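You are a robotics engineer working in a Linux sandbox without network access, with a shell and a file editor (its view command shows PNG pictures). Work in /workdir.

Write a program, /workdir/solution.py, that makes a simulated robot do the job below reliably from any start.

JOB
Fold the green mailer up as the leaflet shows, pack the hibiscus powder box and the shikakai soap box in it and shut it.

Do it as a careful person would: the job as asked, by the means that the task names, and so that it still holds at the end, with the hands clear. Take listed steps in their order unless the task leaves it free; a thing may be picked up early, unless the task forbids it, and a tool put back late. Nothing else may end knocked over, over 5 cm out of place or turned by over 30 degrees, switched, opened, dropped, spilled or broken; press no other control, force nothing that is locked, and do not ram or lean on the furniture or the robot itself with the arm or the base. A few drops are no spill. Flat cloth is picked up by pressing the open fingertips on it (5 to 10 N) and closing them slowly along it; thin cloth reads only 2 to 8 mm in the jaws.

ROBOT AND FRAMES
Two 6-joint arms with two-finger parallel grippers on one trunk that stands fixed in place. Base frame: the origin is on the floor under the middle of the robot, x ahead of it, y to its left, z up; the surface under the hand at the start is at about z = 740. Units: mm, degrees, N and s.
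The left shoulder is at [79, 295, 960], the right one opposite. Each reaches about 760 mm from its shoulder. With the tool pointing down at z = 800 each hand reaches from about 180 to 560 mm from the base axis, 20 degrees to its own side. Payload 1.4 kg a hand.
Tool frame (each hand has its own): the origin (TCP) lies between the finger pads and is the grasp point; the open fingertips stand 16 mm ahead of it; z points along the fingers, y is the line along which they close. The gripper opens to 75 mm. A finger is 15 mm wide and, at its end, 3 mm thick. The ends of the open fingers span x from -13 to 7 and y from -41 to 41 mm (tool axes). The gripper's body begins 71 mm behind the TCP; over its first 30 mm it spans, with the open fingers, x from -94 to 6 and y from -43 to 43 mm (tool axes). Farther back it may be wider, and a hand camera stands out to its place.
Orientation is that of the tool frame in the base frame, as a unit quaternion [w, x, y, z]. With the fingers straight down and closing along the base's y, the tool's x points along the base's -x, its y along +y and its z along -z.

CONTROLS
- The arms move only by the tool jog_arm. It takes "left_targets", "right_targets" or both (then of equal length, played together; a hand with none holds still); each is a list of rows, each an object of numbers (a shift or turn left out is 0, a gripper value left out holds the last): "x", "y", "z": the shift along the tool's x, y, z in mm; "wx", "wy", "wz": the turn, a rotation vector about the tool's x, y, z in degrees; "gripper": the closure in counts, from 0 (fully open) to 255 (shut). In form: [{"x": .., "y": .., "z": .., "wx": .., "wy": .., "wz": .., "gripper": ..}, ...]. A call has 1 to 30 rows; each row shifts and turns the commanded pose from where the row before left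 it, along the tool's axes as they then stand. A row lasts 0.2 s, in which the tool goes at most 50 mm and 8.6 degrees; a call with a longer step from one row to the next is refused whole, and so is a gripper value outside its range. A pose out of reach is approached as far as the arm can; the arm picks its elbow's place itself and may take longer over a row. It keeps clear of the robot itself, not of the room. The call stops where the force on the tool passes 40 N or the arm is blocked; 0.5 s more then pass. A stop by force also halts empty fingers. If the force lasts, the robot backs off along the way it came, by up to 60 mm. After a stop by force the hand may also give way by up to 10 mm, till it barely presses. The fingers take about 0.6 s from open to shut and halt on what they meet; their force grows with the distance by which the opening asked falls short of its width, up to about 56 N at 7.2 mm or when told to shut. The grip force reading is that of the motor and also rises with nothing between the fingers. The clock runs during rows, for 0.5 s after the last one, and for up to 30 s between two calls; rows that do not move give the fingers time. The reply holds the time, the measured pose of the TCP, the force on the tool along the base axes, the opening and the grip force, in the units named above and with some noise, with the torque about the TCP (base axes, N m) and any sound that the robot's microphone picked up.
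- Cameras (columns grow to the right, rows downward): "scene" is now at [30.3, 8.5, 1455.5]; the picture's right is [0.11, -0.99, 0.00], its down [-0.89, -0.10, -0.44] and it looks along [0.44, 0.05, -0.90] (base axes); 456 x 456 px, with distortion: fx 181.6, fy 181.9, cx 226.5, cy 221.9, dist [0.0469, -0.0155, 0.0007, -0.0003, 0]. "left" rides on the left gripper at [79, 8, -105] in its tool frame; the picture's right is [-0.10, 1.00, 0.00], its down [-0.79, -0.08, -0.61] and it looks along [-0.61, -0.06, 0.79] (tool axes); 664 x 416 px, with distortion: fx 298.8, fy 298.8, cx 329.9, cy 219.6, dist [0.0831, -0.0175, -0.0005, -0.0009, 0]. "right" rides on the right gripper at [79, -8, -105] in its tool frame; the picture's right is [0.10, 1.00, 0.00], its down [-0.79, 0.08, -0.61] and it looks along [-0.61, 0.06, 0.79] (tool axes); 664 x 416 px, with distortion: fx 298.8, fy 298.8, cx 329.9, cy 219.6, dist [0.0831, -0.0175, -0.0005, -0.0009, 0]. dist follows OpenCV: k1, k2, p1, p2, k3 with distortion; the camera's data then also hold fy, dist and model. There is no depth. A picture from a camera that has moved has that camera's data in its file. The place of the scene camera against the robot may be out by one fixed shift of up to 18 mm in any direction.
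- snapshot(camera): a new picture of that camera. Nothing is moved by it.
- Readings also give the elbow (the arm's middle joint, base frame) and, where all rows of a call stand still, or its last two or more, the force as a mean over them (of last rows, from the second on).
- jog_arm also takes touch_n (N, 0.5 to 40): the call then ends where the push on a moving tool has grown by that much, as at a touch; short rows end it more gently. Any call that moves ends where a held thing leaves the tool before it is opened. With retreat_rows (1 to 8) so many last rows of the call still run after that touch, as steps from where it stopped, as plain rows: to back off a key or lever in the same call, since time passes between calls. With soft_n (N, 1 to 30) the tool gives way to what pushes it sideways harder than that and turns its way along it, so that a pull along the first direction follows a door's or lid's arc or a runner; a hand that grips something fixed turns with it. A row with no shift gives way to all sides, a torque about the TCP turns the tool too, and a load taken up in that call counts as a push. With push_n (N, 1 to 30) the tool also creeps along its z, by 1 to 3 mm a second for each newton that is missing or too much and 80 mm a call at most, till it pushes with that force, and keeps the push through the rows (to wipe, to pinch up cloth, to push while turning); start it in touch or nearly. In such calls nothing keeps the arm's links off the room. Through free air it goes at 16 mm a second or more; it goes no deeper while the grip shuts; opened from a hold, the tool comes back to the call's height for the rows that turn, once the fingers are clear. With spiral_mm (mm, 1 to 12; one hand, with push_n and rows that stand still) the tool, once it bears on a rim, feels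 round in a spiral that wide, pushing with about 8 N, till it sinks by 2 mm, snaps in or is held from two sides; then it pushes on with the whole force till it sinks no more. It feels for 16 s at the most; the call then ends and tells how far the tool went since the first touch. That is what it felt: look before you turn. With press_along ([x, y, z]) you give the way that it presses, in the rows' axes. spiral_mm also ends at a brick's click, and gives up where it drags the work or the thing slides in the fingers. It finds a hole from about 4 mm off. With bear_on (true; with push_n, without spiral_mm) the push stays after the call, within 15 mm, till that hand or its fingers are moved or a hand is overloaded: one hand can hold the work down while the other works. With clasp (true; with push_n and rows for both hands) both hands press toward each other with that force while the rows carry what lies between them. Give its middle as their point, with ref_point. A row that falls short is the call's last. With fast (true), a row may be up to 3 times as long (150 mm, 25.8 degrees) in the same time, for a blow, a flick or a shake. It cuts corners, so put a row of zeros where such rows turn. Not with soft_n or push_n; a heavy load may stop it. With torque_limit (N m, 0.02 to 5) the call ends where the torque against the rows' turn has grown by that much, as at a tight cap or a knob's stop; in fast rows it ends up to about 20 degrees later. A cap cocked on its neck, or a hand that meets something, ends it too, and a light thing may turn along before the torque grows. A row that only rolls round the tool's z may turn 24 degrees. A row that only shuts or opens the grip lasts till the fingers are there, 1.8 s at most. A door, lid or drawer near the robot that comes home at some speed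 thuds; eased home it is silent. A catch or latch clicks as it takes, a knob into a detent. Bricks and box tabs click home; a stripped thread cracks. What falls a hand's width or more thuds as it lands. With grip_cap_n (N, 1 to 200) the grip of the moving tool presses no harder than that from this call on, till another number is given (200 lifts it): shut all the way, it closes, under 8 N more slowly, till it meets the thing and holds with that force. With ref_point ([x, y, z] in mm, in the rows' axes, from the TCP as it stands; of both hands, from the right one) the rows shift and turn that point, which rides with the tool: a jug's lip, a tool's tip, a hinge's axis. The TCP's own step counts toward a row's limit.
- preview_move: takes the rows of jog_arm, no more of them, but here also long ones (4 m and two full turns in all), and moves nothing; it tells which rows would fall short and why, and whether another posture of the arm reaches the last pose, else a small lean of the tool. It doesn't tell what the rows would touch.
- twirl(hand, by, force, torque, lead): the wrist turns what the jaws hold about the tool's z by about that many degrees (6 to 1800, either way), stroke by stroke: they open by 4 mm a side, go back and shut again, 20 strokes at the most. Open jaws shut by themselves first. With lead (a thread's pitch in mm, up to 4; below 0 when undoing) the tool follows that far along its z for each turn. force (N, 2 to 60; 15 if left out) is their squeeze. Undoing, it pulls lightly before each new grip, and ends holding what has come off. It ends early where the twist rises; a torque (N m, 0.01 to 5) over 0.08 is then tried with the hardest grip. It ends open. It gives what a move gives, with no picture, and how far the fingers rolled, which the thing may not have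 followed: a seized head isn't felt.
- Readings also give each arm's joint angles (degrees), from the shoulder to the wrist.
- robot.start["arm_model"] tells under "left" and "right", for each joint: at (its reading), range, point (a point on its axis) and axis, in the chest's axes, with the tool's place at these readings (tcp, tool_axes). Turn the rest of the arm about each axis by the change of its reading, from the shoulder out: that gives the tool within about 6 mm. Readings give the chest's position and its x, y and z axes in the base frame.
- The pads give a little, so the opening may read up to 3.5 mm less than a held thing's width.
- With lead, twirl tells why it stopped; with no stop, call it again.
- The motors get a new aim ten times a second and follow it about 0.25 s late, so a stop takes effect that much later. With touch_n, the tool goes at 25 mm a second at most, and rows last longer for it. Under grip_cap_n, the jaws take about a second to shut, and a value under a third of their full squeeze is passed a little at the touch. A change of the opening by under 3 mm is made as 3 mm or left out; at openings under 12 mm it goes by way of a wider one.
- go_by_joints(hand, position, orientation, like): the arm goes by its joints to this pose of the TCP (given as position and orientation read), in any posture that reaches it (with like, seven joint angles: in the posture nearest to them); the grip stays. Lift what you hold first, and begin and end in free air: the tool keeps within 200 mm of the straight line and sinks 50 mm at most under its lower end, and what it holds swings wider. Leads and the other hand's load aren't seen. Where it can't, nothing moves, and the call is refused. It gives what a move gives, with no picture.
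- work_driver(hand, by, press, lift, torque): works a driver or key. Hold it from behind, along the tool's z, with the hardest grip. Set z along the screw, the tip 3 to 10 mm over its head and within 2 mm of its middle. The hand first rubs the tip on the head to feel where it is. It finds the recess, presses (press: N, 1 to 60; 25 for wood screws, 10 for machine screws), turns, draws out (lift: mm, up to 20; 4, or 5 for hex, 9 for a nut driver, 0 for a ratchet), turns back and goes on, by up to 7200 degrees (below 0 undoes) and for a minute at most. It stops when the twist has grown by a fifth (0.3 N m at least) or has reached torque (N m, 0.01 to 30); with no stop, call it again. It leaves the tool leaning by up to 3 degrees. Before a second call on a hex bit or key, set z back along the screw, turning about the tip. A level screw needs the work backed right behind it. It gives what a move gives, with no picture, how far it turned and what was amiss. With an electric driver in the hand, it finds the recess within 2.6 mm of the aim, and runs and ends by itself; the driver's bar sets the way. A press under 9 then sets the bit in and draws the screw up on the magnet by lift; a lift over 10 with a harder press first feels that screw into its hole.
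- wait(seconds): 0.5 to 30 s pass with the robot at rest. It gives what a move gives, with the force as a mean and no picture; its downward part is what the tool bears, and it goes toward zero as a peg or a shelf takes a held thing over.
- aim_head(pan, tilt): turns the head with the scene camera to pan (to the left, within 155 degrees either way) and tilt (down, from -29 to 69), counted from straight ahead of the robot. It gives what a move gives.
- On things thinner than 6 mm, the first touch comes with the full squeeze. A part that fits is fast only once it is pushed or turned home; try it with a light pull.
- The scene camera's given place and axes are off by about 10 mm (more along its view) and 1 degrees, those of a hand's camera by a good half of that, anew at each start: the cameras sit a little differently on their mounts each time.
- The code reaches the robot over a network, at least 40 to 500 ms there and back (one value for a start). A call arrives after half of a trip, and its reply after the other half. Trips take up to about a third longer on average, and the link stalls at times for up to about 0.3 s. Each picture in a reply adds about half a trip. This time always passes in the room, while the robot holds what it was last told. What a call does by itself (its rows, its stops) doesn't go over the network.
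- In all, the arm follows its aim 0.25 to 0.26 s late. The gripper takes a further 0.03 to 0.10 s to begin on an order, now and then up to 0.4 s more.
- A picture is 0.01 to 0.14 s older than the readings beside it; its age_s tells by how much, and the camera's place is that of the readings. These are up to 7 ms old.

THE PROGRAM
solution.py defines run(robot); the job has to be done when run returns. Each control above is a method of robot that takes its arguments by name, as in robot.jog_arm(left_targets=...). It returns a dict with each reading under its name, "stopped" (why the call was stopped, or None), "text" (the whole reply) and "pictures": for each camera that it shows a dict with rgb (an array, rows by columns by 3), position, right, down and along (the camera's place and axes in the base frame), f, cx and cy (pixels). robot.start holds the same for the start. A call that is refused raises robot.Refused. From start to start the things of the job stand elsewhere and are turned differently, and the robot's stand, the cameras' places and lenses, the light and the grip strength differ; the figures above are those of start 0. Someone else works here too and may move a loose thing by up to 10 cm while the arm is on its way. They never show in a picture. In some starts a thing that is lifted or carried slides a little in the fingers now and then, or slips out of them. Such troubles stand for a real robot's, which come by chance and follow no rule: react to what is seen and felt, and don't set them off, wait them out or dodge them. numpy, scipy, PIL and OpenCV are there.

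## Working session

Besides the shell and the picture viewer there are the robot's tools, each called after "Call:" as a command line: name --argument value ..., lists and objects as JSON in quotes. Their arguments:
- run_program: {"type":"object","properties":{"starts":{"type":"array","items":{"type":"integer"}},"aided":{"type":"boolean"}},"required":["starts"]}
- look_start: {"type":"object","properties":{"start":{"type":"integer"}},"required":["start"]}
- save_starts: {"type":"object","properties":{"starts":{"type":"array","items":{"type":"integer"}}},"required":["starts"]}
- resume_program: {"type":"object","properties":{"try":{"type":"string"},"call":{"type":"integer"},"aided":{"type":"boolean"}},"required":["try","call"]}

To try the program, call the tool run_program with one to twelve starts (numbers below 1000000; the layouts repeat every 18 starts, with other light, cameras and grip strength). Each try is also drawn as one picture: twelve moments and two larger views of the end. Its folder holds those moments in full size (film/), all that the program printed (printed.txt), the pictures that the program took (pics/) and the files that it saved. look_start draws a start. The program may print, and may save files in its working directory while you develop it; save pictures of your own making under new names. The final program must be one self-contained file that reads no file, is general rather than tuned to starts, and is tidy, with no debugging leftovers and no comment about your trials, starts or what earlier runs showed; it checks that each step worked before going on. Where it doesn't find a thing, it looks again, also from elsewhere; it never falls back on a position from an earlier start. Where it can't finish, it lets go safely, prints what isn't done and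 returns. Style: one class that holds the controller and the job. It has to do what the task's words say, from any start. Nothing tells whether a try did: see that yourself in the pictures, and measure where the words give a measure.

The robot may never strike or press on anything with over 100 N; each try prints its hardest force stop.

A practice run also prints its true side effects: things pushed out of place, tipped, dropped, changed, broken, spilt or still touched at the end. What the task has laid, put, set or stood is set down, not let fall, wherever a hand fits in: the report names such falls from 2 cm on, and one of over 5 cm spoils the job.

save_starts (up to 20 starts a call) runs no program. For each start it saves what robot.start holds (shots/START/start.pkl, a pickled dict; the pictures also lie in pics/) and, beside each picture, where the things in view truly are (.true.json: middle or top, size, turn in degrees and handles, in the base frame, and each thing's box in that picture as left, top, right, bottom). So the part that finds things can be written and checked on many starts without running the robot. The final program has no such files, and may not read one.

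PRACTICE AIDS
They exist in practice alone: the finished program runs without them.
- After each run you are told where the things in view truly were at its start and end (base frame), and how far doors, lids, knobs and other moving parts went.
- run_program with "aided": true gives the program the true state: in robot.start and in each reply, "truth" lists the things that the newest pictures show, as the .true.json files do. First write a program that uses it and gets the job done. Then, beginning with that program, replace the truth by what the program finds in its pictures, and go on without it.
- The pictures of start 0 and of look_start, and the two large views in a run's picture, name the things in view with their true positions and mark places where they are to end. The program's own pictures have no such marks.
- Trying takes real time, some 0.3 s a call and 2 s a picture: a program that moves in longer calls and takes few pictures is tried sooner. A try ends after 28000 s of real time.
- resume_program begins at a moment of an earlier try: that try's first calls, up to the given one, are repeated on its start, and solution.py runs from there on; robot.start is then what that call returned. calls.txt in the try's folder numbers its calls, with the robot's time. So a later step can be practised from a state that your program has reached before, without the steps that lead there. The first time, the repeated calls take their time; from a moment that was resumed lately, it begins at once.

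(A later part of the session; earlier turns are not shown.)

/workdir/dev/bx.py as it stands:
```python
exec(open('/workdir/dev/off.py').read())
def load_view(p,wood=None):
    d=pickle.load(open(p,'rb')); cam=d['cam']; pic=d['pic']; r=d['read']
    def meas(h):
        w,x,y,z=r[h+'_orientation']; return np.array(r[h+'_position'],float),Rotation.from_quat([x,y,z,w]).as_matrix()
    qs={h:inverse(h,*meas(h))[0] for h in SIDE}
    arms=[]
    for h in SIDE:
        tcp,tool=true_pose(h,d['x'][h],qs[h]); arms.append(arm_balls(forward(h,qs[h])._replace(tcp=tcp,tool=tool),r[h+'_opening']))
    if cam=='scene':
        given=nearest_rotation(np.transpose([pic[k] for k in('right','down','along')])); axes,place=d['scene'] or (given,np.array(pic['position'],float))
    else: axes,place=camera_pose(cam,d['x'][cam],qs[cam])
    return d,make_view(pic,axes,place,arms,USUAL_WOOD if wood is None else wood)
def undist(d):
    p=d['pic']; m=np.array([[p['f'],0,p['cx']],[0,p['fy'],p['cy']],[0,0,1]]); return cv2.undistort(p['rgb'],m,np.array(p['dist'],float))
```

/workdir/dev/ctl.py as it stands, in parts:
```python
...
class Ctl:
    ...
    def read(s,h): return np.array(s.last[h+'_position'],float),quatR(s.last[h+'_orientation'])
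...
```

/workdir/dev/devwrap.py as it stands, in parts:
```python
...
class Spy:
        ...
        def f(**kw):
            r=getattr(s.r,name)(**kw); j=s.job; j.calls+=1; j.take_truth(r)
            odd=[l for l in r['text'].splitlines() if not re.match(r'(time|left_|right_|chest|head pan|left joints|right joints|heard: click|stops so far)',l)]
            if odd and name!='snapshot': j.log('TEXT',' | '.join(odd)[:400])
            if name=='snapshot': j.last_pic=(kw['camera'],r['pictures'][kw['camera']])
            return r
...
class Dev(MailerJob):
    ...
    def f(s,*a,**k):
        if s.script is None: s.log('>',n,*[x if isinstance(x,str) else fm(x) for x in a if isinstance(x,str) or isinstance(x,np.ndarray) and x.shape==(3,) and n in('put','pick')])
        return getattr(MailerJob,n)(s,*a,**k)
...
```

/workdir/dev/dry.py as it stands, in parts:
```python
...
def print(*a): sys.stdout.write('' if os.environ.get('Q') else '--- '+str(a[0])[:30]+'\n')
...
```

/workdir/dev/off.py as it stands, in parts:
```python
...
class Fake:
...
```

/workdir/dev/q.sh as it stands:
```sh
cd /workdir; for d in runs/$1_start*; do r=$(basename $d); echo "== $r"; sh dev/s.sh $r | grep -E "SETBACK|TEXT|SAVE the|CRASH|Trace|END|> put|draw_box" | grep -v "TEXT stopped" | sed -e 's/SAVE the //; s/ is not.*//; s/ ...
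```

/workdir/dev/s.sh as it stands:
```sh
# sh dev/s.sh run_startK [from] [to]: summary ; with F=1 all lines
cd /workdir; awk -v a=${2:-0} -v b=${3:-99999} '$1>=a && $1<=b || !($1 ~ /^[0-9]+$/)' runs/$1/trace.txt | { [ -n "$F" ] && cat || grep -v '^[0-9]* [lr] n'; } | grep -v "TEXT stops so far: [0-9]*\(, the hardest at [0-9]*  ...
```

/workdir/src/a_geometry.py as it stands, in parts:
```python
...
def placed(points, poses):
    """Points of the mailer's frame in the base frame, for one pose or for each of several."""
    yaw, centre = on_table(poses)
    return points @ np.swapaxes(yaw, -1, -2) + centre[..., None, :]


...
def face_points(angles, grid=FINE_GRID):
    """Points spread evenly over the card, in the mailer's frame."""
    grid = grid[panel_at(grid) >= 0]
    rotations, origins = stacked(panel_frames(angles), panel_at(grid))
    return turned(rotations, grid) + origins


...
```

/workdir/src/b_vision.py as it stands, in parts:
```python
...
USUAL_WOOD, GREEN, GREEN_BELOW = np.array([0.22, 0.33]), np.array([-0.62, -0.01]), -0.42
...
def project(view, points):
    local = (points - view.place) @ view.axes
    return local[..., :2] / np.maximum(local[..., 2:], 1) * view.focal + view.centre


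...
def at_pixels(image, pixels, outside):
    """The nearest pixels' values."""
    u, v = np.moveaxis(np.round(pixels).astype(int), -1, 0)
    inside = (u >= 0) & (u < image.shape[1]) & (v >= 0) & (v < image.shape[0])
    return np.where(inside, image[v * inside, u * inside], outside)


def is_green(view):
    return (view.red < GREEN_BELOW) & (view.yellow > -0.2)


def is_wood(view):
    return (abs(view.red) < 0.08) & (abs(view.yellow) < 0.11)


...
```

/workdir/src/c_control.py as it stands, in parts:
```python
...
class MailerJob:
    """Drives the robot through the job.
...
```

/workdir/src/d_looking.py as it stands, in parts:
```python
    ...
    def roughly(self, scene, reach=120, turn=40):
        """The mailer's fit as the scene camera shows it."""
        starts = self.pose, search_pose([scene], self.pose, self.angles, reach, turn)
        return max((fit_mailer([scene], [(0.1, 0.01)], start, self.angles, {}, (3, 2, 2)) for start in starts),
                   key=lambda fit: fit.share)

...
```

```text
truly, at the start (base frame, mm): green mailer middle [435.0, -46.0, 741.0], turned -114.0 degrees; hibiscus powder box middle [675.0, 173.0, 749.0], turned -32.0 degrees; green mailer inside top [438.0, -47.0, 743.0], turned -114.0 degrees; shikakai soap box middle [438.0, 260.0, 749.0], turned 25.0 degrees; folded uniform shorts middle [428.0, -567.0, 763.0], turned -90.0 degrees; folded uniform shorts middle [416.0, -576.0, 747.0], turned -91.0 degrees; green mailer left front ear middle [401.0, 94.0, 741.0], turned to -0.0 degrees (shut 90.0, open 0.0); green mailer front wall middle [354.0, -10.0, 741.0], turned to 0.0 degrees (shut 90.0, open 0.0); green mailer left outer wall middle [485.0, 69.0, 741.0], turned to -0.0 degrees (shut 90.0, open 0.0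); green mailer left wall top middle [499.0, 101.0, 741.0], turned to 0.0 degrees (shut 90.0, open 0.0); green mailer left inner wall middle [512.0, 132.0, 741.0], turned to 0.0 degrees (shut 90.0, open 0.0); green mailer right inner wall middle [357.0, -223.0, 741.0], turned to 0.0 degrees (shut 90.0, open 0.0); green mailer right wall top middle [371.0, -192.0, 741.0], turned to 0.0 degrees (shut 90.0, open 0.0); green mailer right front ear middle [309.0, -116.0, 741.0], turned to -0.0 degrees (shut 90.0, open 0.0); uniform shorts middle [674.0, -501.0, 767.0], its own corners (two of the hem, then the upper outer ends) [[709.0, -497.0, 746.0], [721.0, -495.0, 753.0], [689.0, -560.0, 745.0], [579.0, -518.0, 747.0]], the middle of its top edge [614.0, -601.0, 749.0], 34% lying open; washing tray middle [673.0, -515.0, 762.0], turned -90.0 degrees
truly, at the end (base frame, mm): green mailer middle [465.0, -19.0, 741.0], turned -68.0 degrees; green mailer left wall top middle [431.0, 65.0, 805.0], turned to 82.0 degrees (shut 90.0, open 0.0); green mailer left outer wall middle [430.0, 68.0, 773.0], turned to 89.6 degrees (shut 90.0, open 0.0); green mailer left inner wall middle [433.0, 61.0, 774.0], turned to 97.3 degrees (shut 90.0, open 0.0); green mailer right wall top middle [498.0, -103.0, 805.0], turned to 78.9 degrees (shut 90.0, open 0.0); green mailer left lid wing middle [435.0, 57.0, 779.0], turned to 90.5 degrees (shut 90.0, open 0.0); green mailer front wall middle [412.0, -40.0, 773.0], turned to 89.2 degrees (shut 90.0, open 0.0); green mailer tuck flap middle [415.0, -39.0, 772.0], turned to 88.4 degrees (shut 90.0, open 0.0); green mailer right lid wing middle [495.0, -94.0, 779.0], turned to 93.4 degrees (shut 90.0, open 0.0); green mailer right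 outer wall middle [499.0, -106.0, 773.0], turned to 89.7 degrees (shut 90.0, open 0.0); green mailer right inner wall middle [497.0, -99.0, 775.0], turned to 100.3 degrees (shut 90.0, open 0.0); green mailer lid middle [465.0, -19.0, 802.0], turned to 91.2 degrees (shut 90.0, open 0.0); folded uniform shorts middle [428.0, -567.0, 763.0], turned -90.0 degrees; folded uniform shorts middle [416.0, -576.0, 747.0], turned -91.0 degrees
truly, parts that move: green mailer left front ear turns from 90 (shut) to 0 (open) degrees: -0 at the start, -19 to 158.8 on the way, 89.5 at the end; green mailer front wall turns from 90 (shut) to 0 (open) degrees: 0 at the start, 0 to 144.8 on the way, 89.2 at the end; green mailer left outer wall turns from 90 (shut) to 0 (open) degrees: -0 at the start, -0.2 to 90.3 on the way, 89.6 at the end; green mailer left wall top turns from 90 (shut) to 0 (open) degrees: 0 at the start, -2.6 to 99.4 on the way, 82 at the end; green mailer left inner wall turns from 90 (shut) to 0 (open) degrees: 0 at the start, 0 to 104.1 on the way, 97.3 at the end; green mailer right inner wall turns from 90 (shut) to 0 (open) degrees: 0 at the start, -0.1 to 111 on the way, 100.3 at the end; green mailer right wall top turns from 90 (shut) to 0 (open) degrees: 0 at the start, -2.4 to 91.4 on the way, 78.9 at the end; green mailer right front ear turns from 90 (shut) to 0 (open) degrees: -0 at the start, -19 to 155.1 on the way, 89.5 at the end

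start 123: the program ran to its end; ended at 2313 s after 948 calls; force stops 0; side effects: none; picture: runs/097_start123/film.png
truly, at the start (base frame, mm): green mailer middle [303.0, -90.0, 741.0], turned -149.0 degrees; hibiscus powder box middle [582.0, 21.0, 749.0], turned 86.0 degrees; green mailer inside top [305.0, -93.0, 743.0], turned -149.0 degrees; shikakai soap box middle [508.0, 120.0, 749.0], turned 151.0 degrees; green mailer back wall middle [349.0, -165.0, 741.0], turned to -0.0 degrees (shut 90.0, open 0.0); green mailer lid middle [394.0, -239.0, 741.0], turned to -0.0 degrees (shut 90.0, open 0.0); green mailer right back ear middle [250.0, -224.0, 741.0], turned to 0.0 degrees (shut 90.0, open 0.0); green mailer right lid wing middle [305.0, -294.0, 741.0], turned to 0.0 degrees (shut 90.0, open 0.0); green mailer tuck flap middle [437.0, -309.0, 741.0], turned to -0.0 degrees (shut 90.0, open 0.0); green mailer right outer wall middle [197.0, -155.0, 741.0], turned to -0.0 degrees (shut 90.0, open 0.0); green mailer left lid wing middle [484.0, -184.0, 741.0], turned to 0.0 degrees (shut 90.0, open 0.0); green mailer left back ear middle [447.0, -104.0, 741.0], turned to 0.0 degrees (shut 90.0, open 0.0); green mailer left front ear middle [356.0, 44.0, 741.0], turned to -0.0 degrees (shut 90.0, open 0.0); green mailer left outer wall middle [410.0, -25.0, 741.0], turned to -0.0 degrees (shut 90.0, open 0.0); green mailer front wall middle [258.0, -15.0, 741.0], turned to 0.0 degrees (shut 90.0, open 0.0); green mailer right front ear middle [160.0, -76.0, 741.0], turned to -0.0 degrees (shut 90.0, open 0.0)
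truly, at the end (base frame, mm): green mailer middle [453.0, -12.0, 741.0], turned -70.0 degrees; green mailer left wall top middle [423.0, 73.0, 805.0], turned to 81.1 degrees (shut 90.0, open 0.0); green mailer left outer wall middle [422.0, 76.0, 773.0], turned to 89.6 degrees (shut 90.0, open 0.0); green mailer left inner wall middle [424.0, 69.0, 775.0], turned to 98.2 degrees (shut 90.0, open 0.0); green mailer right wall top middle [484.0, -97.0, 805.0], turned to 80.4 degrees (shut 90.0, open 0.0); green mailer left lid wing middle [427.0, 64.0, 779.0], turned to 93.3 degrees (shut 90.0, open 0.0); green mailer front wall middle [400.0, -32.0, 773.0], turned to 89.2 degrees (shut 90.0, open 0.0); green mailer tuck flap middle [403.0, -31.0, 772.0], turned to 88.4 degrees (shut 90.0, open 0.0); green mailer right lid wing middle [482.0, -89.0, 779.0], turned to 90.7 degrees (shut 90.0, open 0.0); green mailer right outer wall middle [485.0, -100.0, 773.0], turned to 89.6 degrees (shut 90.0, open 0.0); green mailer right inner wall middle [483.0, -93.0, 775.0], turned to 98.8 degrees (shut 90.0, open 0.0); green mailer lid middle [454.0, -12.0, 802.0], turned to 91.2 degrees (shut 90.0, open 0.0); uniform shorts middle [122.0, -619.0, 767.0], its own corners (two of the hem, then the upper outer ends) [[149.0, -641.0, 746.0], [159.0, -648.0, 753.0], [91.0, -671.0, 745.0], [43.0, -564.0, 747.0]], the middle of its top edge [8.0, -647.0, 749.0], 34% lying open
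truly, parts that move: green mailer back wall turns from 90 (shut) to 0 (open) degrees: -0 at the start, -0.1 to 92.4 on the way, 91.2 at the end; green mailer lid turns from 90 (shut) to 0 (open) degrees: -0 at the start, -1.5 to 91.2 on the way, 91.2 at the end; green mailer right back ear turns from 90 (shut) to 0 (open) degrees: 0 at the start, -19.1 to 143.4 on the way, 89.5 at the end; green mailer right lid wing turns from 90 (shut) to 0 (open) degrees: 0 at the start, -0.6 to 154 on the way, 90.7 at the end; green mailer tuck flap turns from 90 (shut) to 0 (open) degrees: -0 at the start, -0 to 142.2 on the way, 88.4 at the end; green mailer right outer wall turns from 90 (shut) to 0 (open) degrees: -0 at the start, -0.4 to 90.4 on the way, 89.6 at the end; green mailer left lid wing turns from 90 (shut) to 0 (open) degrees: 0 at the start, -1.9 to 156.1 on the way, 93.3 at the end; green mailer left back ear turns from 90 (shut) to 0 (open) degrees: 0 at the start, -19.1 to 150.4 on the way, 89.5 at the end

start 124: the program ran to its end; ended at 2705 s after 1144 calls; force stops 0; side effects: none; picture: runs/097_start124/film.png
truly, at the start (base frame, mm): green mailer middle [314.0, -149.0, 741.0], turned 156.0 degrees; hibiscus powder box middle [501.0, 6.0, 749.0], turned -79.0 degrees; green mailer inside top [313.0, -153.0, 743.0], turned 156.0 degrees; shikakai soap box middle [533.0, 198.0, 749.0], turned -52.0 degrees; green mailer back wall middle [279.0, -230.0, 741.0], turned to -0.0 degrees (shut 90.0, open 0.0); green mailer left back ear middle [385.0, -274.0, 741.0], turned to 0.0 degrees (shut 90.0, open 0.0); green mailer left outer wall middle [429.0, -199.0, 741.0], turned to -0.0 degrees (shut 90.0, open 0.0);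 green mailer left wall top middle [461.0, -213.0, 741.0], turned to 0.0 degrees (shut 90.0, open 0.0); green mailer lid middle [245.0, -309.0, 741.0], turned to -0.0 degrees (shut 90.0, open 0.0); green mailer front wall middle [349.0, -68.0, 741.0], turned to 0.0 degrees (shut 90.0, open 0.0); green mailer left lid wing middle [341.0, -351.0, 741.0], turned to 0.0 degrees (shut 90.0, open 0.0); green mailer left front ear middle [454.0, -115.0, 741.0], turned to -0.0 degrees (shut 90.0, open 0.0); green mailer right front ear middle [243.0, -24.0, 741.0], turned to -0.0 degrees (shut 90.0, open 0.0); green mailer left inner wall middle [492.0, -226.0, 741.0], turned to 0.0 degrees (shut 90.0, open 0.0); green mailer right back ear middle [174.0, -182.0, 741.0], turned to 0.0 degrees (shut 90.0, open 0.0); green mailer right outer wall middle [200.0, -99.0, 741.0], turned to -0.0 degrees (shut 90.0, open 0.0)
truly, at the end (base frame, mm): green mailer middle [411.0, -32.0, 741.0], turned -104.0 degrees; hibiscus powder box middle [627.0, 103.0, 749.0], turned -39.0 degrees; green mailer inside top [415.0, -33.0, 743.0], turned -104.0 degrees; green mailer right wall top middle [379.0, -160.0, 794.0], turned to 38.1 degrees (shut 90.0, open 0.0); green mailer right lid wing middle [454.0, -151.0, 859.0], turned to 1.3 degrees (shut 90.0, open 0.0); green mailer right inner wall middle [386.0, -131.0, 807.0], turned to 73.0 degrees (shut 90.0, open 0.0); green mailer right front ear middle [357.0, -111.0, 773.0], turned to 89.4 degrees (shut 90.0, open 0.0); green mailer right outer wall middle [384.0, -141.0, 766.0], turned to 51.7 degrees (shut 90.0, open 0.0); green mailer right back ear middle [423.0, -129.0, 775.0], turned to 86.9 degrees (shut 90.0, open 0.0);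 green mailer tuck flap middle [489.0, -51.0, 941.0], turned to 0.0 degrees (shut 90.0, open 0.0); green mailer left front ear middle [400.0, 63.0, 773.0], turned to 90.7 degrees (shut 90.0, open 0.0); green mailer lid middle [479.0, -48.0, 859.0], turned to 0.4 degrees (shut 90.0, open 0.0); green mailer left inner wall middle [457.0, 157.0, 742.0], turned to -0.1 degrees (shut 90.0, open 0.0); green mailer front wall middle [354.0, -18.0, 773.0], turned to 86.8 degrees (shut 90.0, open 0.0); green mailer left lid wing middle [504.0, 54.0, 859.0], turned to 2.1 degrees (shut 90.0, open 0.0); green mailer left wall top middle [449.0, 124.0, 742.0], turned to -0.1 degrees (shut 90.0, open 0.0)
truly, parts that move: green mailer back wall turns from 90 (shut) to 0 (open) degrees: -0 at the start, -0.3 to 92.4 on the way, 82.9 at the end; green mailer left back ear turns from 90 (shut) to 0 (open) degrees: 0 at the start, -21 to 147.7 on the way, 87 at the end; green mailer left outer wall turns from 90 (shut) to 0 (open) degrees: -0 at the start, -0 to 0.9 on the way, 0.4 at the end; green mailer left wall top turns from 90 (shut) to 0 (open) degrees: 0 at the start, -0.1 to 0 on the way, -0.1 at the end; green mailer lid turns from 90 (shut) to 0 (open) degrees: -0 at the start, -0.4 to 11.5 on the way, 0.4 at the end; green mailer front wall turns from 90 (shut) to 0 (open) degrees: 0 at the start, 0 to 144.7 on the way, 86.8 at the end; green mailer left lid wing turns from 90 (shut) to 0 (open) degrees: 0 at the start, 0 to 31.8 on the way, 2.1 at the end; green mailer left front ear turns from 90 (shut) to 0 (open) degrees: -0 at the start, -18.7 to 153.6 on the way, 90.7 at the end
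Not finished (stopped in row 7 (right hand): the arm was blocked; the commanded pose is now the measured one): the right side is not locked; the left side is not locked; the hibiscus powder box is not packed; the shikakai soap box is not packed; the right wing is not in; the left wing is not in; the lid is not shut

start 125: the program ran to its end; ended at 1843 s after 773 calls; force stops 0; side effects: none; picture: runs/097_start125/film.png
truly, at the start (base frame, mm): green mailer middle [475.0, -77.0, 741.0], turned 177.0 degrees; hibiscus powder box middle [591.0, 160.0, 749.0], turned 160.0 degrees; green mailer inside top [474.0, -81.0, 743.0], turned 177.0 degrees; shikakai soap box middle [363.0, 224.0, 749.0], turned 93.0 degrees; folded uniform shorts middle [378.0, -617.0, 763.0], turned -90.0 degrees; folded uniform shorts middle [366.0, -627.0, 747.0], turned -91.0 degrees; green mailer right front ear middle [365.0, 16.0, 741.0], turned to -0.0 degrees (shut 90.0, open 0.0); green mailer front wall middle [479.0, 11.0, 741.0], turned to 0.0 degrees (shut 90.0, open 0.0); green mailer tuck flap middle [460.0, -334.0, 741.0], turned to -0.0 degrees (shut 90.0, open 0.0); green mailer right outer wall middle [350.0, -70.0, 741.0], turned to -0.0 degrees (shut 90.0, open 0.0); green mailer right wall top middle [315.0, -68.0, 741.0], turned to 0.0 degrees (shut 90.0, open 0.0); green mailer right inner wall middle [281.0, -66.0, 741.0], turned to 0.0 degrees (shut 90.0, open 0.0); green mailer right lid wing middle [360.0, -246.0, 741.0], turned to 0.0 degrees (shut 90.0, open 0.0); uniform shorts middle [624.0, -551.0, 767.0], its own corners (two of the hem, then the upper outer ends) [[659.0, -548.0, 746.0], [671.0, -545.0, 753.0], [639.0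, -610.0, 745.0], [529.0, -568.0, 747.0]], the middle of its top edge [564.0, -652.0, 749.0], 34% lying open; washing tray middle [623.0, -565.0, 762.0], turned -90.0 degrees; green mailer lid middle [465.0, -251.0, 741.0], turned to -0.0 degrees (shut 90.0, open 0.0)
truly, at the end (base frame, mm): green mailer left wall top middle [422.0, 61.0, 805.0], turned to 81.3 degrees (shut 90.0, open 0.0); green mailer right front ear middle [461.0, -118.0, 772.0], turned to 89.5 degrees (shut 90.0, open 0.0); green mailer right wall top middle [490.0, -106.0, 805.0], turned to 82.1 degrees (shut 90.0, open 0.0); green mailer left outer wall middle [421.0, 64.0, 773.0], turned to 89.6 degrees (shut 90.0, open 0.0); green mailer left inner wall middle [424.0, 57.0, 775.0], turned to 98.0 degrees (shut 90.0, open 0.0); green mailer left lid wing middle [427.0, 53.0, 779.0], turned to 92.9 degrees (shut 90.0, open 0.0); green mailer front wall middle [404.0, -44.0, 773.0], turned to 89.2 degrees (shut 90.0, open 0.0); green mailer tuck flap middle [407.0, -43.0, 772.0], turned to 88.6 degrees (shut 90.0, open 0.0); green mailer right lid wing middle [488.0, -97.0, 779.0], turned to 92.4 degrees (shut 90.0, open 0.0); green mailer right outer wall middle [492.0, -109.0, 773.0], turned to 89.6 degrees (shut 90.0, open 0.0); green mailer right inner wall middle [489.0, -103.0, 774.0], turned to 97.2 degrees (shut 90.0, open 0.0); green mailer lid middle [457.0, -23.0, 802.0], turned to 91.0 degrees (shut 90.0, open 0.0); folded uniform shorts middle [378.0, -617.0, 763.0], turned -90.0 degrees
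truly, parts that move: green mailer right front ear turns from 90 (shut) to 0 (open) degrees: -0 at the start, -20.2 to 157.7 on the way, 89.5 at the end; green mailer front wall turns from 90 (shut) to 0 (open) degrees: 0 at the start, 0 to 145.2 on the way, 89.2 at the end; green mailer tuck flap turns from 90 (shut) to 0 (open) degrees: -0 at the start, -0 to 146.2 on the way, 88.6 at the end; green mailer right outer wall turns from 90 (shut) to 0 (open) degrees: -0 at the start, -0.8 to 90.5 on the way, 89.6 at the end; green mailer right wall top turns from 90 (shut) to 0 (open) degrees: 0 at the start, -2.5 to 98.5 on the way, 82.1 at the end; green mailer right inner wall turns from 90 (shut) to 0 (open) degrees: 0 at the start, 0 to 110.5 on the way, 97.2 at the end; green mailer right lid wing turns from 90 (shut) to 0 (open) degrees: 0 at the start, -4.3 to 154.9 on the way, 92.4 at the end; green mailer lid turns from 90 (shut) to 0 (open) degrees: -0 at the start, -1.5 to 91.2 on the way, 91 at the end
```

```bash
cd /workdir; sh dev/q.sh 097 | sed 's/> put [a-z]* [a-z]* [-0-9,]*;//g' | cut -c1-700; ls runs/097_start120 runs/097_start120/v runs/097_start120/pics
```

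```text
== 097_start116
40 front wall;54 258 lid;286 SETBACK stopped in row 4 (right hand): the force on the tool passed its limit at 40 N ;323 back wall;338 415 right ears;471 left ears;523 right side;616 left side;702 hibiscus;735 771 shikakai;803 right wing;867 left wing;928 lid;993 SETBACK stopped in row 1 (left hand): the held thing left the tool;994 SETBACK stopped in row 3 (left hand): the held thing left the tool;1003 SETBACK stopped in row 8 (left hand): the held thing left the tool;1019 END real1512;
== 097_start117
40 front wall;122 lid;165 back wall;179 236 right ears;291 left ears;329 right side;423 left side;507 hibiscus;516 > draw_box hibiscus;539 557 SETBACK the hibiscus;610 shikakai;644 right wing;705 left wing;752 lid;837 END real1420;
== 097_start118
40 front wall;51 107 lid;148 back wall;199 right ears;249 left ears;300 right side;388 left side;477 hibiscus;520 shikakai;551 right wing;611 left wing;656 lid;743 END real1357;
== 097_start119
40 front wall;52 159 lid;226 SETBACK there is no free way for the arm;233 back wall;247 280 323 right ears;375 left ears;430 right side;520 left side;609 hibiscus;653 shikakai;684 right wing;730 left wing;779 lid;868 END real1451;
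== 097_start120
10 END real12;
== 097_start121
40 front wall;122 lid;147 SETBACK stopped in row 4 (right hand): the force on the tool passed its limit at 40 N ;184 back wall;255 right ears;304 left ears;358 right side;372 391 SETBACK stopped in row 4 (left hand): the held thing left the tool;411 506 left side;592 hibiscus;636 shikakai;666 right wing;725 left wing;787 lid;846 SETBACK stopped in row 4 (left hand): the held thing left the tool;910 END real1544;
== 097_start122
40 front wall;122 lid;151 back wall;166 183 241 right ears;294 left ears;344 right side;419 left side;506 hibiscus;552 shikakai;582 right wing;644 left wing;689 lid;765 SETBACK stopped in row 7 (left hand): the held thing left the tool;781 END real1358;
== 097_start123
40 front wall;44 > draw_box hibiscus;66 67 SETBACK stopped in row 1 (right hand): the held thing left the tool;88 SETBACK the hibiscus;101 > draw_box hibiscus;121 140 244 lid;285 back wall;299 314 372 right ears;425 left ears;478 right side;575 left side;661 hibiscus;706 shikakai;735 right wing;796 left wing;859 lid;948 END real1547;
== 097_start124
40 front wall;47 SETBACK the hibiscus was moved;66 133 lid;177 back wall;266 right ears;280 298 354 left ears;407 right side;511 SETBACK stopped in row 7 (right hand): the arm was blocked;1144 END real2091;
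== 097_start125
40 front wall;103 lid;132 back wall;146 163 223 right ears;276 left ears;330 right side;421 left side;507 hibiscus;552 shikakai;579 right wing;626 left wing;685 lid;773 END real1350;
== 097_start30
40 front wall;51 SETBACK the shikakai;73 218 lid;269 back wall;283 355 right ears;408 left ears;461 right side;551 left side;638 hibiscus;646 > draw_box hibiscus;662 > draw_box hibiscus;702 shikakai;732 right wing;792 left wing;853 lid;942 END real1480;
== 097_start35
40 front wall;100 lid;128 back wall;140 159 216 right ears;266 left ears;322 right side;414 left side;501 hibiscus;545 shikakai;575 right wing;623 left wing;670 lid;757 END real1398;
runs/097_start120:
calls.txt
film
film.png
pics
printed.txt
solution.py
trace.txt
v

runs/097_start120/pics:
000_left.json
000_left.png
000_right.json
000_right.png
000_scene.json
000_scene.png
005_scene.json
005_scene.png
007_scene.json
007_scene.png
009_scene.json
009_scene.png

runs/097_start120/v:
0004.pkl
0006.pkl
0008.pkl
```

```bash
cd /workdir && sed -n 1,130p src/b_vision.py
```

```text
# ----------------------------------------------------------------------------------- vision

# A picture without distortion. red and yellow are log(R/G) and log(G/B) less those of the table's
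# wood, which makes them independent of light (its log) and colour cast; hidden marks the robot's parts.
View = namedtuple('View', 'axes place focal centre wood red yellow light hidden')
Edges = namedtuple('Edges', 'panel point normal pixel expected')
Fit = namedtuple('Fit', 'share pose angles views edges')
USUAL_WOOD, GREEN, GREEN_BELOW = np.array([0.22, 0.33]), np.array([-0.62, -0.01]), -0.42
BOXES = {'hibiscus powder box': np.array([90, 52, 19.0]), 'shikakai soap box': np.array([78, 48, 19.0])}


def make_view(picture, axes, place, arms, wood):
    """arms: the ball centres of each arm; wood: its colour, unless the card in sight tells better."""
    focal, centre = np.array([picture['f'], picture['fy']]), np.array([picture['cx'], picture['cy']])
    matrix = np.array([[focal[0], 0, centre[0]], [0, focal[1], centre[1]], [0, 0, 1]])
    height, width = picture['rgb'].shape[:2]
    maps = cv2.initUndistortRectifyMap(matrix, np.array(picture['dist'], float), None, matrix,
                                       (width, height), cv2.CV_32FC1)
    image = cv2.remap(picture['rgb'], *maps, cv2.INTER_CUBIC, borderMode=cv2.BORDER_REPLICATE)
    image = cv2.GaussianBlur(image.astype(np.float32), (0, 0), 0.6) + 4
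    colour = np.log(image[..., :2] / image[..., 1:])
    card = cv2.erode(np.uint8(np.all(abs(colour - wood - GREEN) < 0.2, -1)), np.ones((5, 5))) > 0
    if card.sum() > 1000:
        wood = np.median(colour[card], 0) - GREEN
    hidden = np.uint8((maps[0] < 1) | (maps[0] > width - 2) | (maps[1] < 1) | (maps[1] > height - 2))
    view = View(axes, place, focal, centre, wood, *cv2.split(colour - np.float32(wood)), np.log(image.sum(-1)), hidden)
    for balls in arms:
        draw_arm(view, balls)
    return view


def draw_arm(view, balls):
    """Marks what an arm hides: its parts are the hulls of runs of its balls."""
    depth = (balls - view.place) @ view.axes[:, 2]
    ring = np.stack(cos_sin(np.arange(0, 360, 30)), -1)
    radii = view.focal[0] * (RADII + 3) / np.maximum(depth, 1)
    rims = project(view, balls)[:, None] + ring * radii[:, None, None]
    for first, last in ((0, 6), (6, 10), (10, 16), (16, 19), (19, 23), (24, 37), (37, 50)):
        ahead = rims[first:last][depth[first:last] > RADII[first:last] + 15]
        if len(ahead):
            cv2.fillConvexPoly(view.hidden, cv2.convexHull(np.int32(ahead.reshape(-1, 2))), 1)


def project(view, points):
    local = (points - view.place) @ view.axes
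    return local[..., :2] / np.maximum(local[..., 2:], 1) * view.focal + view.centre


def sight_lines(view, pixels):
    flat = (pixels - view.centre) / view.focal
    return np.concatenate([flat, np.ones_like(flat[..., :1])], -1) @ view.axes.T


def at_pixels(image, pixels, outside):
    """The nearest pixels' values."""
    u, v = np.moveaxis(np.round(pixels).astype(int), -1, 0)
    inside = (u >= 0) & (u < image.shape[1]) & (v >= 0) & (v < image.shape[0])
    return np.where(inside, image[v * inside, u * inside], outside)


def is_green(view):
    return (view.red < GREEN_BELOW) & (view.yellow > -0.2)


def is_wood(view):
    return (abs(view.red) < 0.08) & (abs(view.yellow) < 0.11)


def card_score(view):
    return (1.0 * is_green(view) - 0.7 * is_wood(view)) * (view.hidden == 0)


def over_wood(view):
    """red and yellow less what is left of them on the bare table in this very picture."""
    bare = (abs(view.red) < 0.15) & (abs(view.yellow) < 0.15)
    return [tint - (np.median(tint[bare]) if bare.sum() > 500 else 0) for tint in (view.red, view.yellow)]


def first_panel(origin, directions, frames):
    """Number of the first panel that each line of sight meets, or -1."""
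    nearest, number = np.full(directions.shape[:-1], np.inf), np.full(directions.shape[:-1], -1)
    for index, (rotation, shift) in enumerate(frames.values()):
        start, along = (origin - shift) @ rotation, directions @ rotation
        reach = (np.sign(start[2]) * CARD / 2 - start[2]) / (along[..., 2] + 1e-9)
        hit = (reach > 0) & (reach < nearest) & (panel_at(start + reach[..., None] * along) == index)
        nearest, number = np.where(hit, reach, nearest), np.where(hit, index, number)
    return number


def search_pose(views, pose, angles, reach, turn):
    """The pose near a guess at which the mailer's silhouette covers most green and least wood."""
    points = face_points(angles)
    scores = [card_score(view) for view in views]
    for step in (20, 7, 2.5):
        shifts = np.arange(-(reach // step), reach // step + 1) * step
        turns = np.arange(-(turn * 2.5 // step), turn * 2.5 // step + 1) * step / 2.5
        poses = pose + np.stack(np.meshgrid(shifts, shifts, turns), -1).reshape(-1, 3)
        total = np.zeros(len(poses))
        for view, score in zip(views, scores):
            scale = view.focal[0] / norm(view.place - on_table(pose)[1])
            score = cv2.GaussianBlur(score, (0, 0), max(0.3 * step * scale, 0.5))
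            for part in np.array_split(np.arange(len(poses)), len(poses) // 2000 + 1):
                pixels = project(view, placed(points, poses[part]))
                tiles = np.clip((pixels - pixels[:, :1]) // (20 * scale) + 32, 0, 63).astype(int) @ [1, 64]
                tiles += 64 * 64 * np.arange(len(part))[:, None]
                total[part] += (at_pixels(score, pixels, 0) / np.bincount(tiles.ravel())[tiles]).sum(1)
        pose, reach, turn = poses[np.argmax(total)], 1.3 * step, 0.52 * step
    return pose


def find_edges(view, frames, reach, chosen=slice(None)):
    """Looks for the mailer's edges within reach (pixels) of where the frames put them.

    Against the room an edge is a step from green; against more card only a cut edge shows, as a
    brown line. Gives those found, and how many were expected.
    """
    panel, place, outward = EDGE_PANEL[chosen], EDGE_PLACE[chosen], EDGE_NORMAL[chosen]
    rotations, origins = stacked(frames, panel)
    middle, outward, face = turned(rotations, place) + origins, turned(rotations, outward), rotations[..., 2]
    facing = ((view.place - middle) * face).sum(-1)
    rim = middle + face * np.sign(facing)[:, None] * CARD / 2
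    pixel = project(view, rim)
    normal = unit(project(view, rim + np.cross(outward, face)) - pixel) @ [[0, -1], [1, 0]]
    normal *= np.sign(((project(view, rim + outward) - pixel) * normal).sum(-1))[:, None]
    cut_width = ((project(view, 2 * middle - rim) - pixel) * normal).sum(-1)
    probes = pixel + normal * np.array([-2.5 + 0 * facing, np.maximum(cut_width, 0) + 3])[..., None]
    inside, outside = first_panel(view.place, sight_lines(view, probes), frames)
    line = (outside >= 0) & EDGE_CUT[chosen] & (cut_width > 0.7)
```

```bash
cd /workdir && cat > /tmp/z6.py <<'E'
exec(open('/workdir/dev/bx.py').read())
ims=[]
j=MailerJob(Fake())
wood=USUAL_WOOD
for n in '0004 0006 0008'.split():
    d,v=load_view(f'/workdir/runs/097_start120/v/{n}.pkl',wood); wood=v.wood
    im=undist(d); print(n,v.wood*100, is_green(v).sum(), is_wood(v).sum())
    tp=d['tpose']; pts=project(v,placed(face_points({}),tp)); 
    print('card colour', np.median(at_pixels(v.red,pts,0))*100, np.median(at_pixels(v.yellow,pts,0))*100, 'light',np.median(at_pixels(v.light,pts,0)), np.median(at_pixels(im[...,1],pts,0)))
    j.pose=np.array([390.,-100,0]); f=j.roughly(v,220,180); print(f.share,f.pose,tp)
    m=np.dstack([is_wood(v)*255,is_green(v)*255,v.hidden*255]).astype(np.uint8)
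    ims.append(np.vstack([im,m]))
cv2.imwrite('/tmp/a.png',np.hstack(ims)[...,::-1])
E
python3 /tmp/z6.py
```

```text
0004 [22. 33.] 0 1400
card colour -35.929115 11.641964 light 5.3508663 79.0
0.0 [ 390. -100.    0.] [ 317.  -98. -108.]
0006 [22. 33.] 0 988
card colour -36.002117 11.527348 light 5.4153576 84.0
0.0 [ 390. -100.    0.] [ 317.  -98. -108.]
0008 [22. 33.] 0 1944
card colour -36.18437 11.922911 light 5.3093467 76.0
0.0 [ 390. -100.    0.] [ 317.  -98. -108.]
```

View /tmp/a.png

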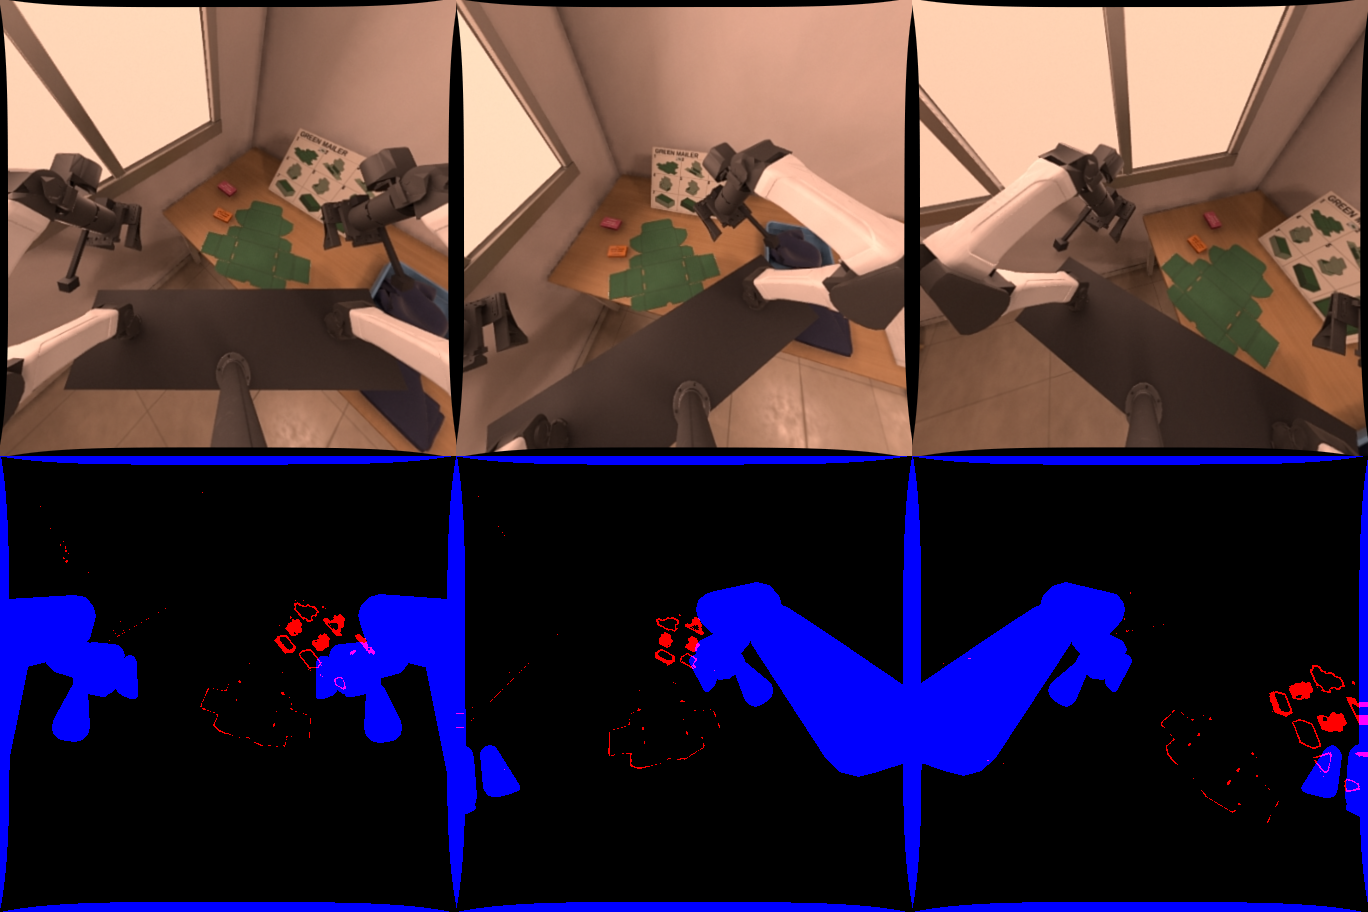

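Call:
save_starts --starts '[200,201,202,203,204,205,206,207,208,209,210,211,212,213,214,215,216,217,218,219]'

```text
shots/200: start.pkl, pics/000_scene.true.json, pics/000_right.true.json, pics/000_left.true.json
shots/201: start.pkl, pics/000_scene.true.json, pics/000_right.true.json, pics/000_left.true.json
shots/202: start.pkl, pics/000_scene.true.json, pics/000_right.true.json, pics/000_left.true.json
shots/203: start.pkl, pics/000_scene.true.json, pics/000_right.true.json, pics/000_left.true.json
shots/204: start.pkl, pics/000_scene.true.json, pics/000_right.true.json, pics/000_left.true.json
shots/205: start.pkl, pics/000_scene.true.json, pics/000_right.true.json, pics/000_left.true.json
shots/206: start.pkl, pics/000_scene.true.json, pics/000_right.true.json, pics/000_left.true.json
shots/207: start.pkl, pics/000_scene.true.json, pics/000_right.true.json, pics/000_left.true.json
shots/208: start.pkl, pics/000_scene.true.json, pics/000_right.true.json, pics/000_left.true.json
shots/209: start.pkl, pics/000_scene.true.json, pics/000_right.true.json, pics/000_left.true.json
shots/210: start.pkl, pics/000_scene.true.json, pics/000_right.true.json, pics/000_left.true.json
shots/211: start.pkl, pics/000_scene.true.json, pics/000_right.true.json, pics/000_left.true.json
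shots/212: start.pkl, pics/000_scene.true.json, pics/000_right.true.json, pics/000_left.true.json
shots/213: start.pkl, pics/000_scene.true.json, pics/000_right.true.json, pics/000_left.true.json
shots/214: start.pkl, pics/000_scene.true.json, pics/000_right.true.json, pics/000_left.true.json
shots/215: start.pkl, pics/000_scene.true.json, pics/000_right.true.json, pics/000_left.true.json
shots/216: start.pkl, pics/000_scene.true.json, pics/000_right.true.json, pics/000_left.true.json
shots/217: start.pkl, pics/000_scene.true.json, pics/000_right.true.json, pics/000_left.true.json
shots/218: start.pkl, pics/000_scene.true.json, pics/000_right.true.json, pics/000_left.true.json
shots/219: start.pkl, pics/000_scene.true.json, pics/000_right.true.json, pics/000_left.true.json
```

```bash
cd /workdir && ls shots | tr '\n' ' '; F=1 W=200 sh dev/s.sh 097_start124 490 530 | cut -c1-170
```

```text
0 1 10 11 12 13 14 15 16 17 2 200 201 202 203 204 205 206 207 208 209 210 211 212 213 214 215 216 217 218 219 3 4 5 6 7 8 9 490 r n13 g215,3,104 e2,2,4 F1,1,1 op20.0/0 mv-1.8,9.7,0.8   
491 r n2 g190,3,64 e1,-2,3 F0,-2,4 op20.0/0 mv-1.8,9.7,0.8   
492 r n1 g190,3,64 e0,-2,-2 F1,-1,0 op20.0/0 mv-1.8,9.7,0.8   
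493 r n1 g190,3,64 e0,0,-1 F0,-1,-0 op20.0/0 mv-1.8,9.7,0.8   
494 r n1 g190,3,64 e-0,0,-1 F-0,-1,-0 op20.0/0 mv-1.8,9.7,0.8   
495 r n22 g48,3,63 e2,-0,-5 F4,-4,3 op74.9/0 mv-1.8,9.7,0.8 beR=91 oR=90 tR=16 iR=94  
496 r n15 g65,3,27 e1,2,-1 F1,-1,3 op30.2/1 mv-1.8,9.7,0.8 feR=91 tR=14 iR=138  
496 > seat_side
497 r n8 g91,3,26 e1,2,-0 F-0,-0,-0 op8.3/52 mv-1.8,9.7,0.8 tR=56 iR=123  
498 r n6 g91,3,26 e1,2,-0 F1,-1,1 op8.6/14 mv-1.8,9.7,0.8 tR=59 iR=121  
499 r n24 g91,3,26 e1,-1,-3 F2,-1,11 op8.6/14 mv-1.8,9.7,0.8   
500 r n12 g91,3,26 e3,-2,-4 F-1,0,15 op8.8/14 mv-1.8,9.7,0.8 tR=60 iR=119  
501 r n9 g91,3,26 e3,-3,-6 F-1,1,19 op8.8/15 mv-1.8,9.7,0.8   
502 r n21 g91,3,23 e1,2,2 F-1,1,0 op8.8/14 mv-1.8,9.7,0.8   
503 r n11 g91,3,26 e0,3,9 F-1,0,4 op12.5/2 mv-1.8,9.7,0.8 tR=50 iR=123  
504 r n8 g91,3,26 e2,3,9 F0,-1,4 op8.1/55 mv-1.8,9.7,0.8 tR=57  
505 r n6 g91,3,26 e2,3,9 F1,1,3 op8.6/15 mv-1.8,9.7,0.8 tR=58 iR=121  
506 r n22 g91,3,35 e1,0,-2 F-0,-0,11 op8.6/15 mv-1.8,9.7,0.8   
507 r n12 g91,3,35 e1,-3,-5 F1,-1,17 op8.6/15 mv-1.8,9.7,0.8 tR=60 iR=119  
508 r n8 g91,3,35 e3,-3,-6 F-0,-0,19 op8.6/15 mv-1.8,9.7,0.8   
509 r n7 g91,3,35 e4,-4,-8 F-0,1,22 op8.6/16 mv-1.8,9.7,0.8   
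510 r n7 g91,3,35 e4,-5,-11 F-2,1,22 op8.6/15 mv-1.8,9.7,0.8   
511 TEXT stopped in row 7 (right hand): the arm was blocked; the commanded pose is now the measured one
511 SETBACK stopped in row 7 (right hand): the arm was blocked; the commanded pose is now the measured one
511 r n7 g91,3,35 e1,5,-6 F-0,1,1 op8.8/16 mv-1.8,12.7,0.8   stopped in row 7 (right hand): the arm was blocked; the commanded pose is now the measured one
511 > recover
512 r n13 fly 421,-10,830 e16 mv-0.7,8.7,-0.2 beR=87 oR=66 tR=36 iR=76  
513 l n13 fly 381,153,839 e9 mv-0.7,8.7,-0.2 f=87 oR=63  
515 l n39 fly 236,282,1037 e3 mv-0.7,8.7,-0.2 oR=60 iR=78  
516 r n11 fly 244,-289,1035 e9 mv-0.7,8.7,-0.2 iR=73  
519 l n9 fly 406,192,927 e3 mv-0.7,8.7,-0.2   
521 r n8 fly 313,24,1032 e4 mv-0.7,8.7,-0.2   
522 LOOK 0.93 5s 438,78,-91 mv-3.6,8.2,0.3 f=86 b=84 oR=50/60 tR=41/35 iR=69/73 beR=86 feR=90 beL=88 feL=91
523 PREP right side is  438,78,-91 1 right leeway 14 1s
523 SAVE prepared t1229 real887
524 l n9 fly 240,283,1035 e4 mv-3.6,8.2,0.3 oR=52  
524 > hold_front
525 l n18 g-42,-63,110 e-2,2,1 F0,-0,0 op32.0/0 mv-3.6,8.2,0.3   
527 l n2 g-42,-61,76 e0,1,2 F-0,1,1 op32.0/0 mv-3.6,8.2,0.3   
528 l n1 g-42,-61,76 e-2,1,-1 F1,-0,1 op32.0/0 mv-3.6,8.2,0.3   
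529 l n1 g-42,-61,76 e-0,-0,-1 F-1,-1,0 op32.0/0 mv-3.6,8.2,0.3   
530 l n1 g-42,-61,76 e-1,0,-1 F-1,-1,-1 op32.0/0 mv-3.6,8.2,0.3   
```

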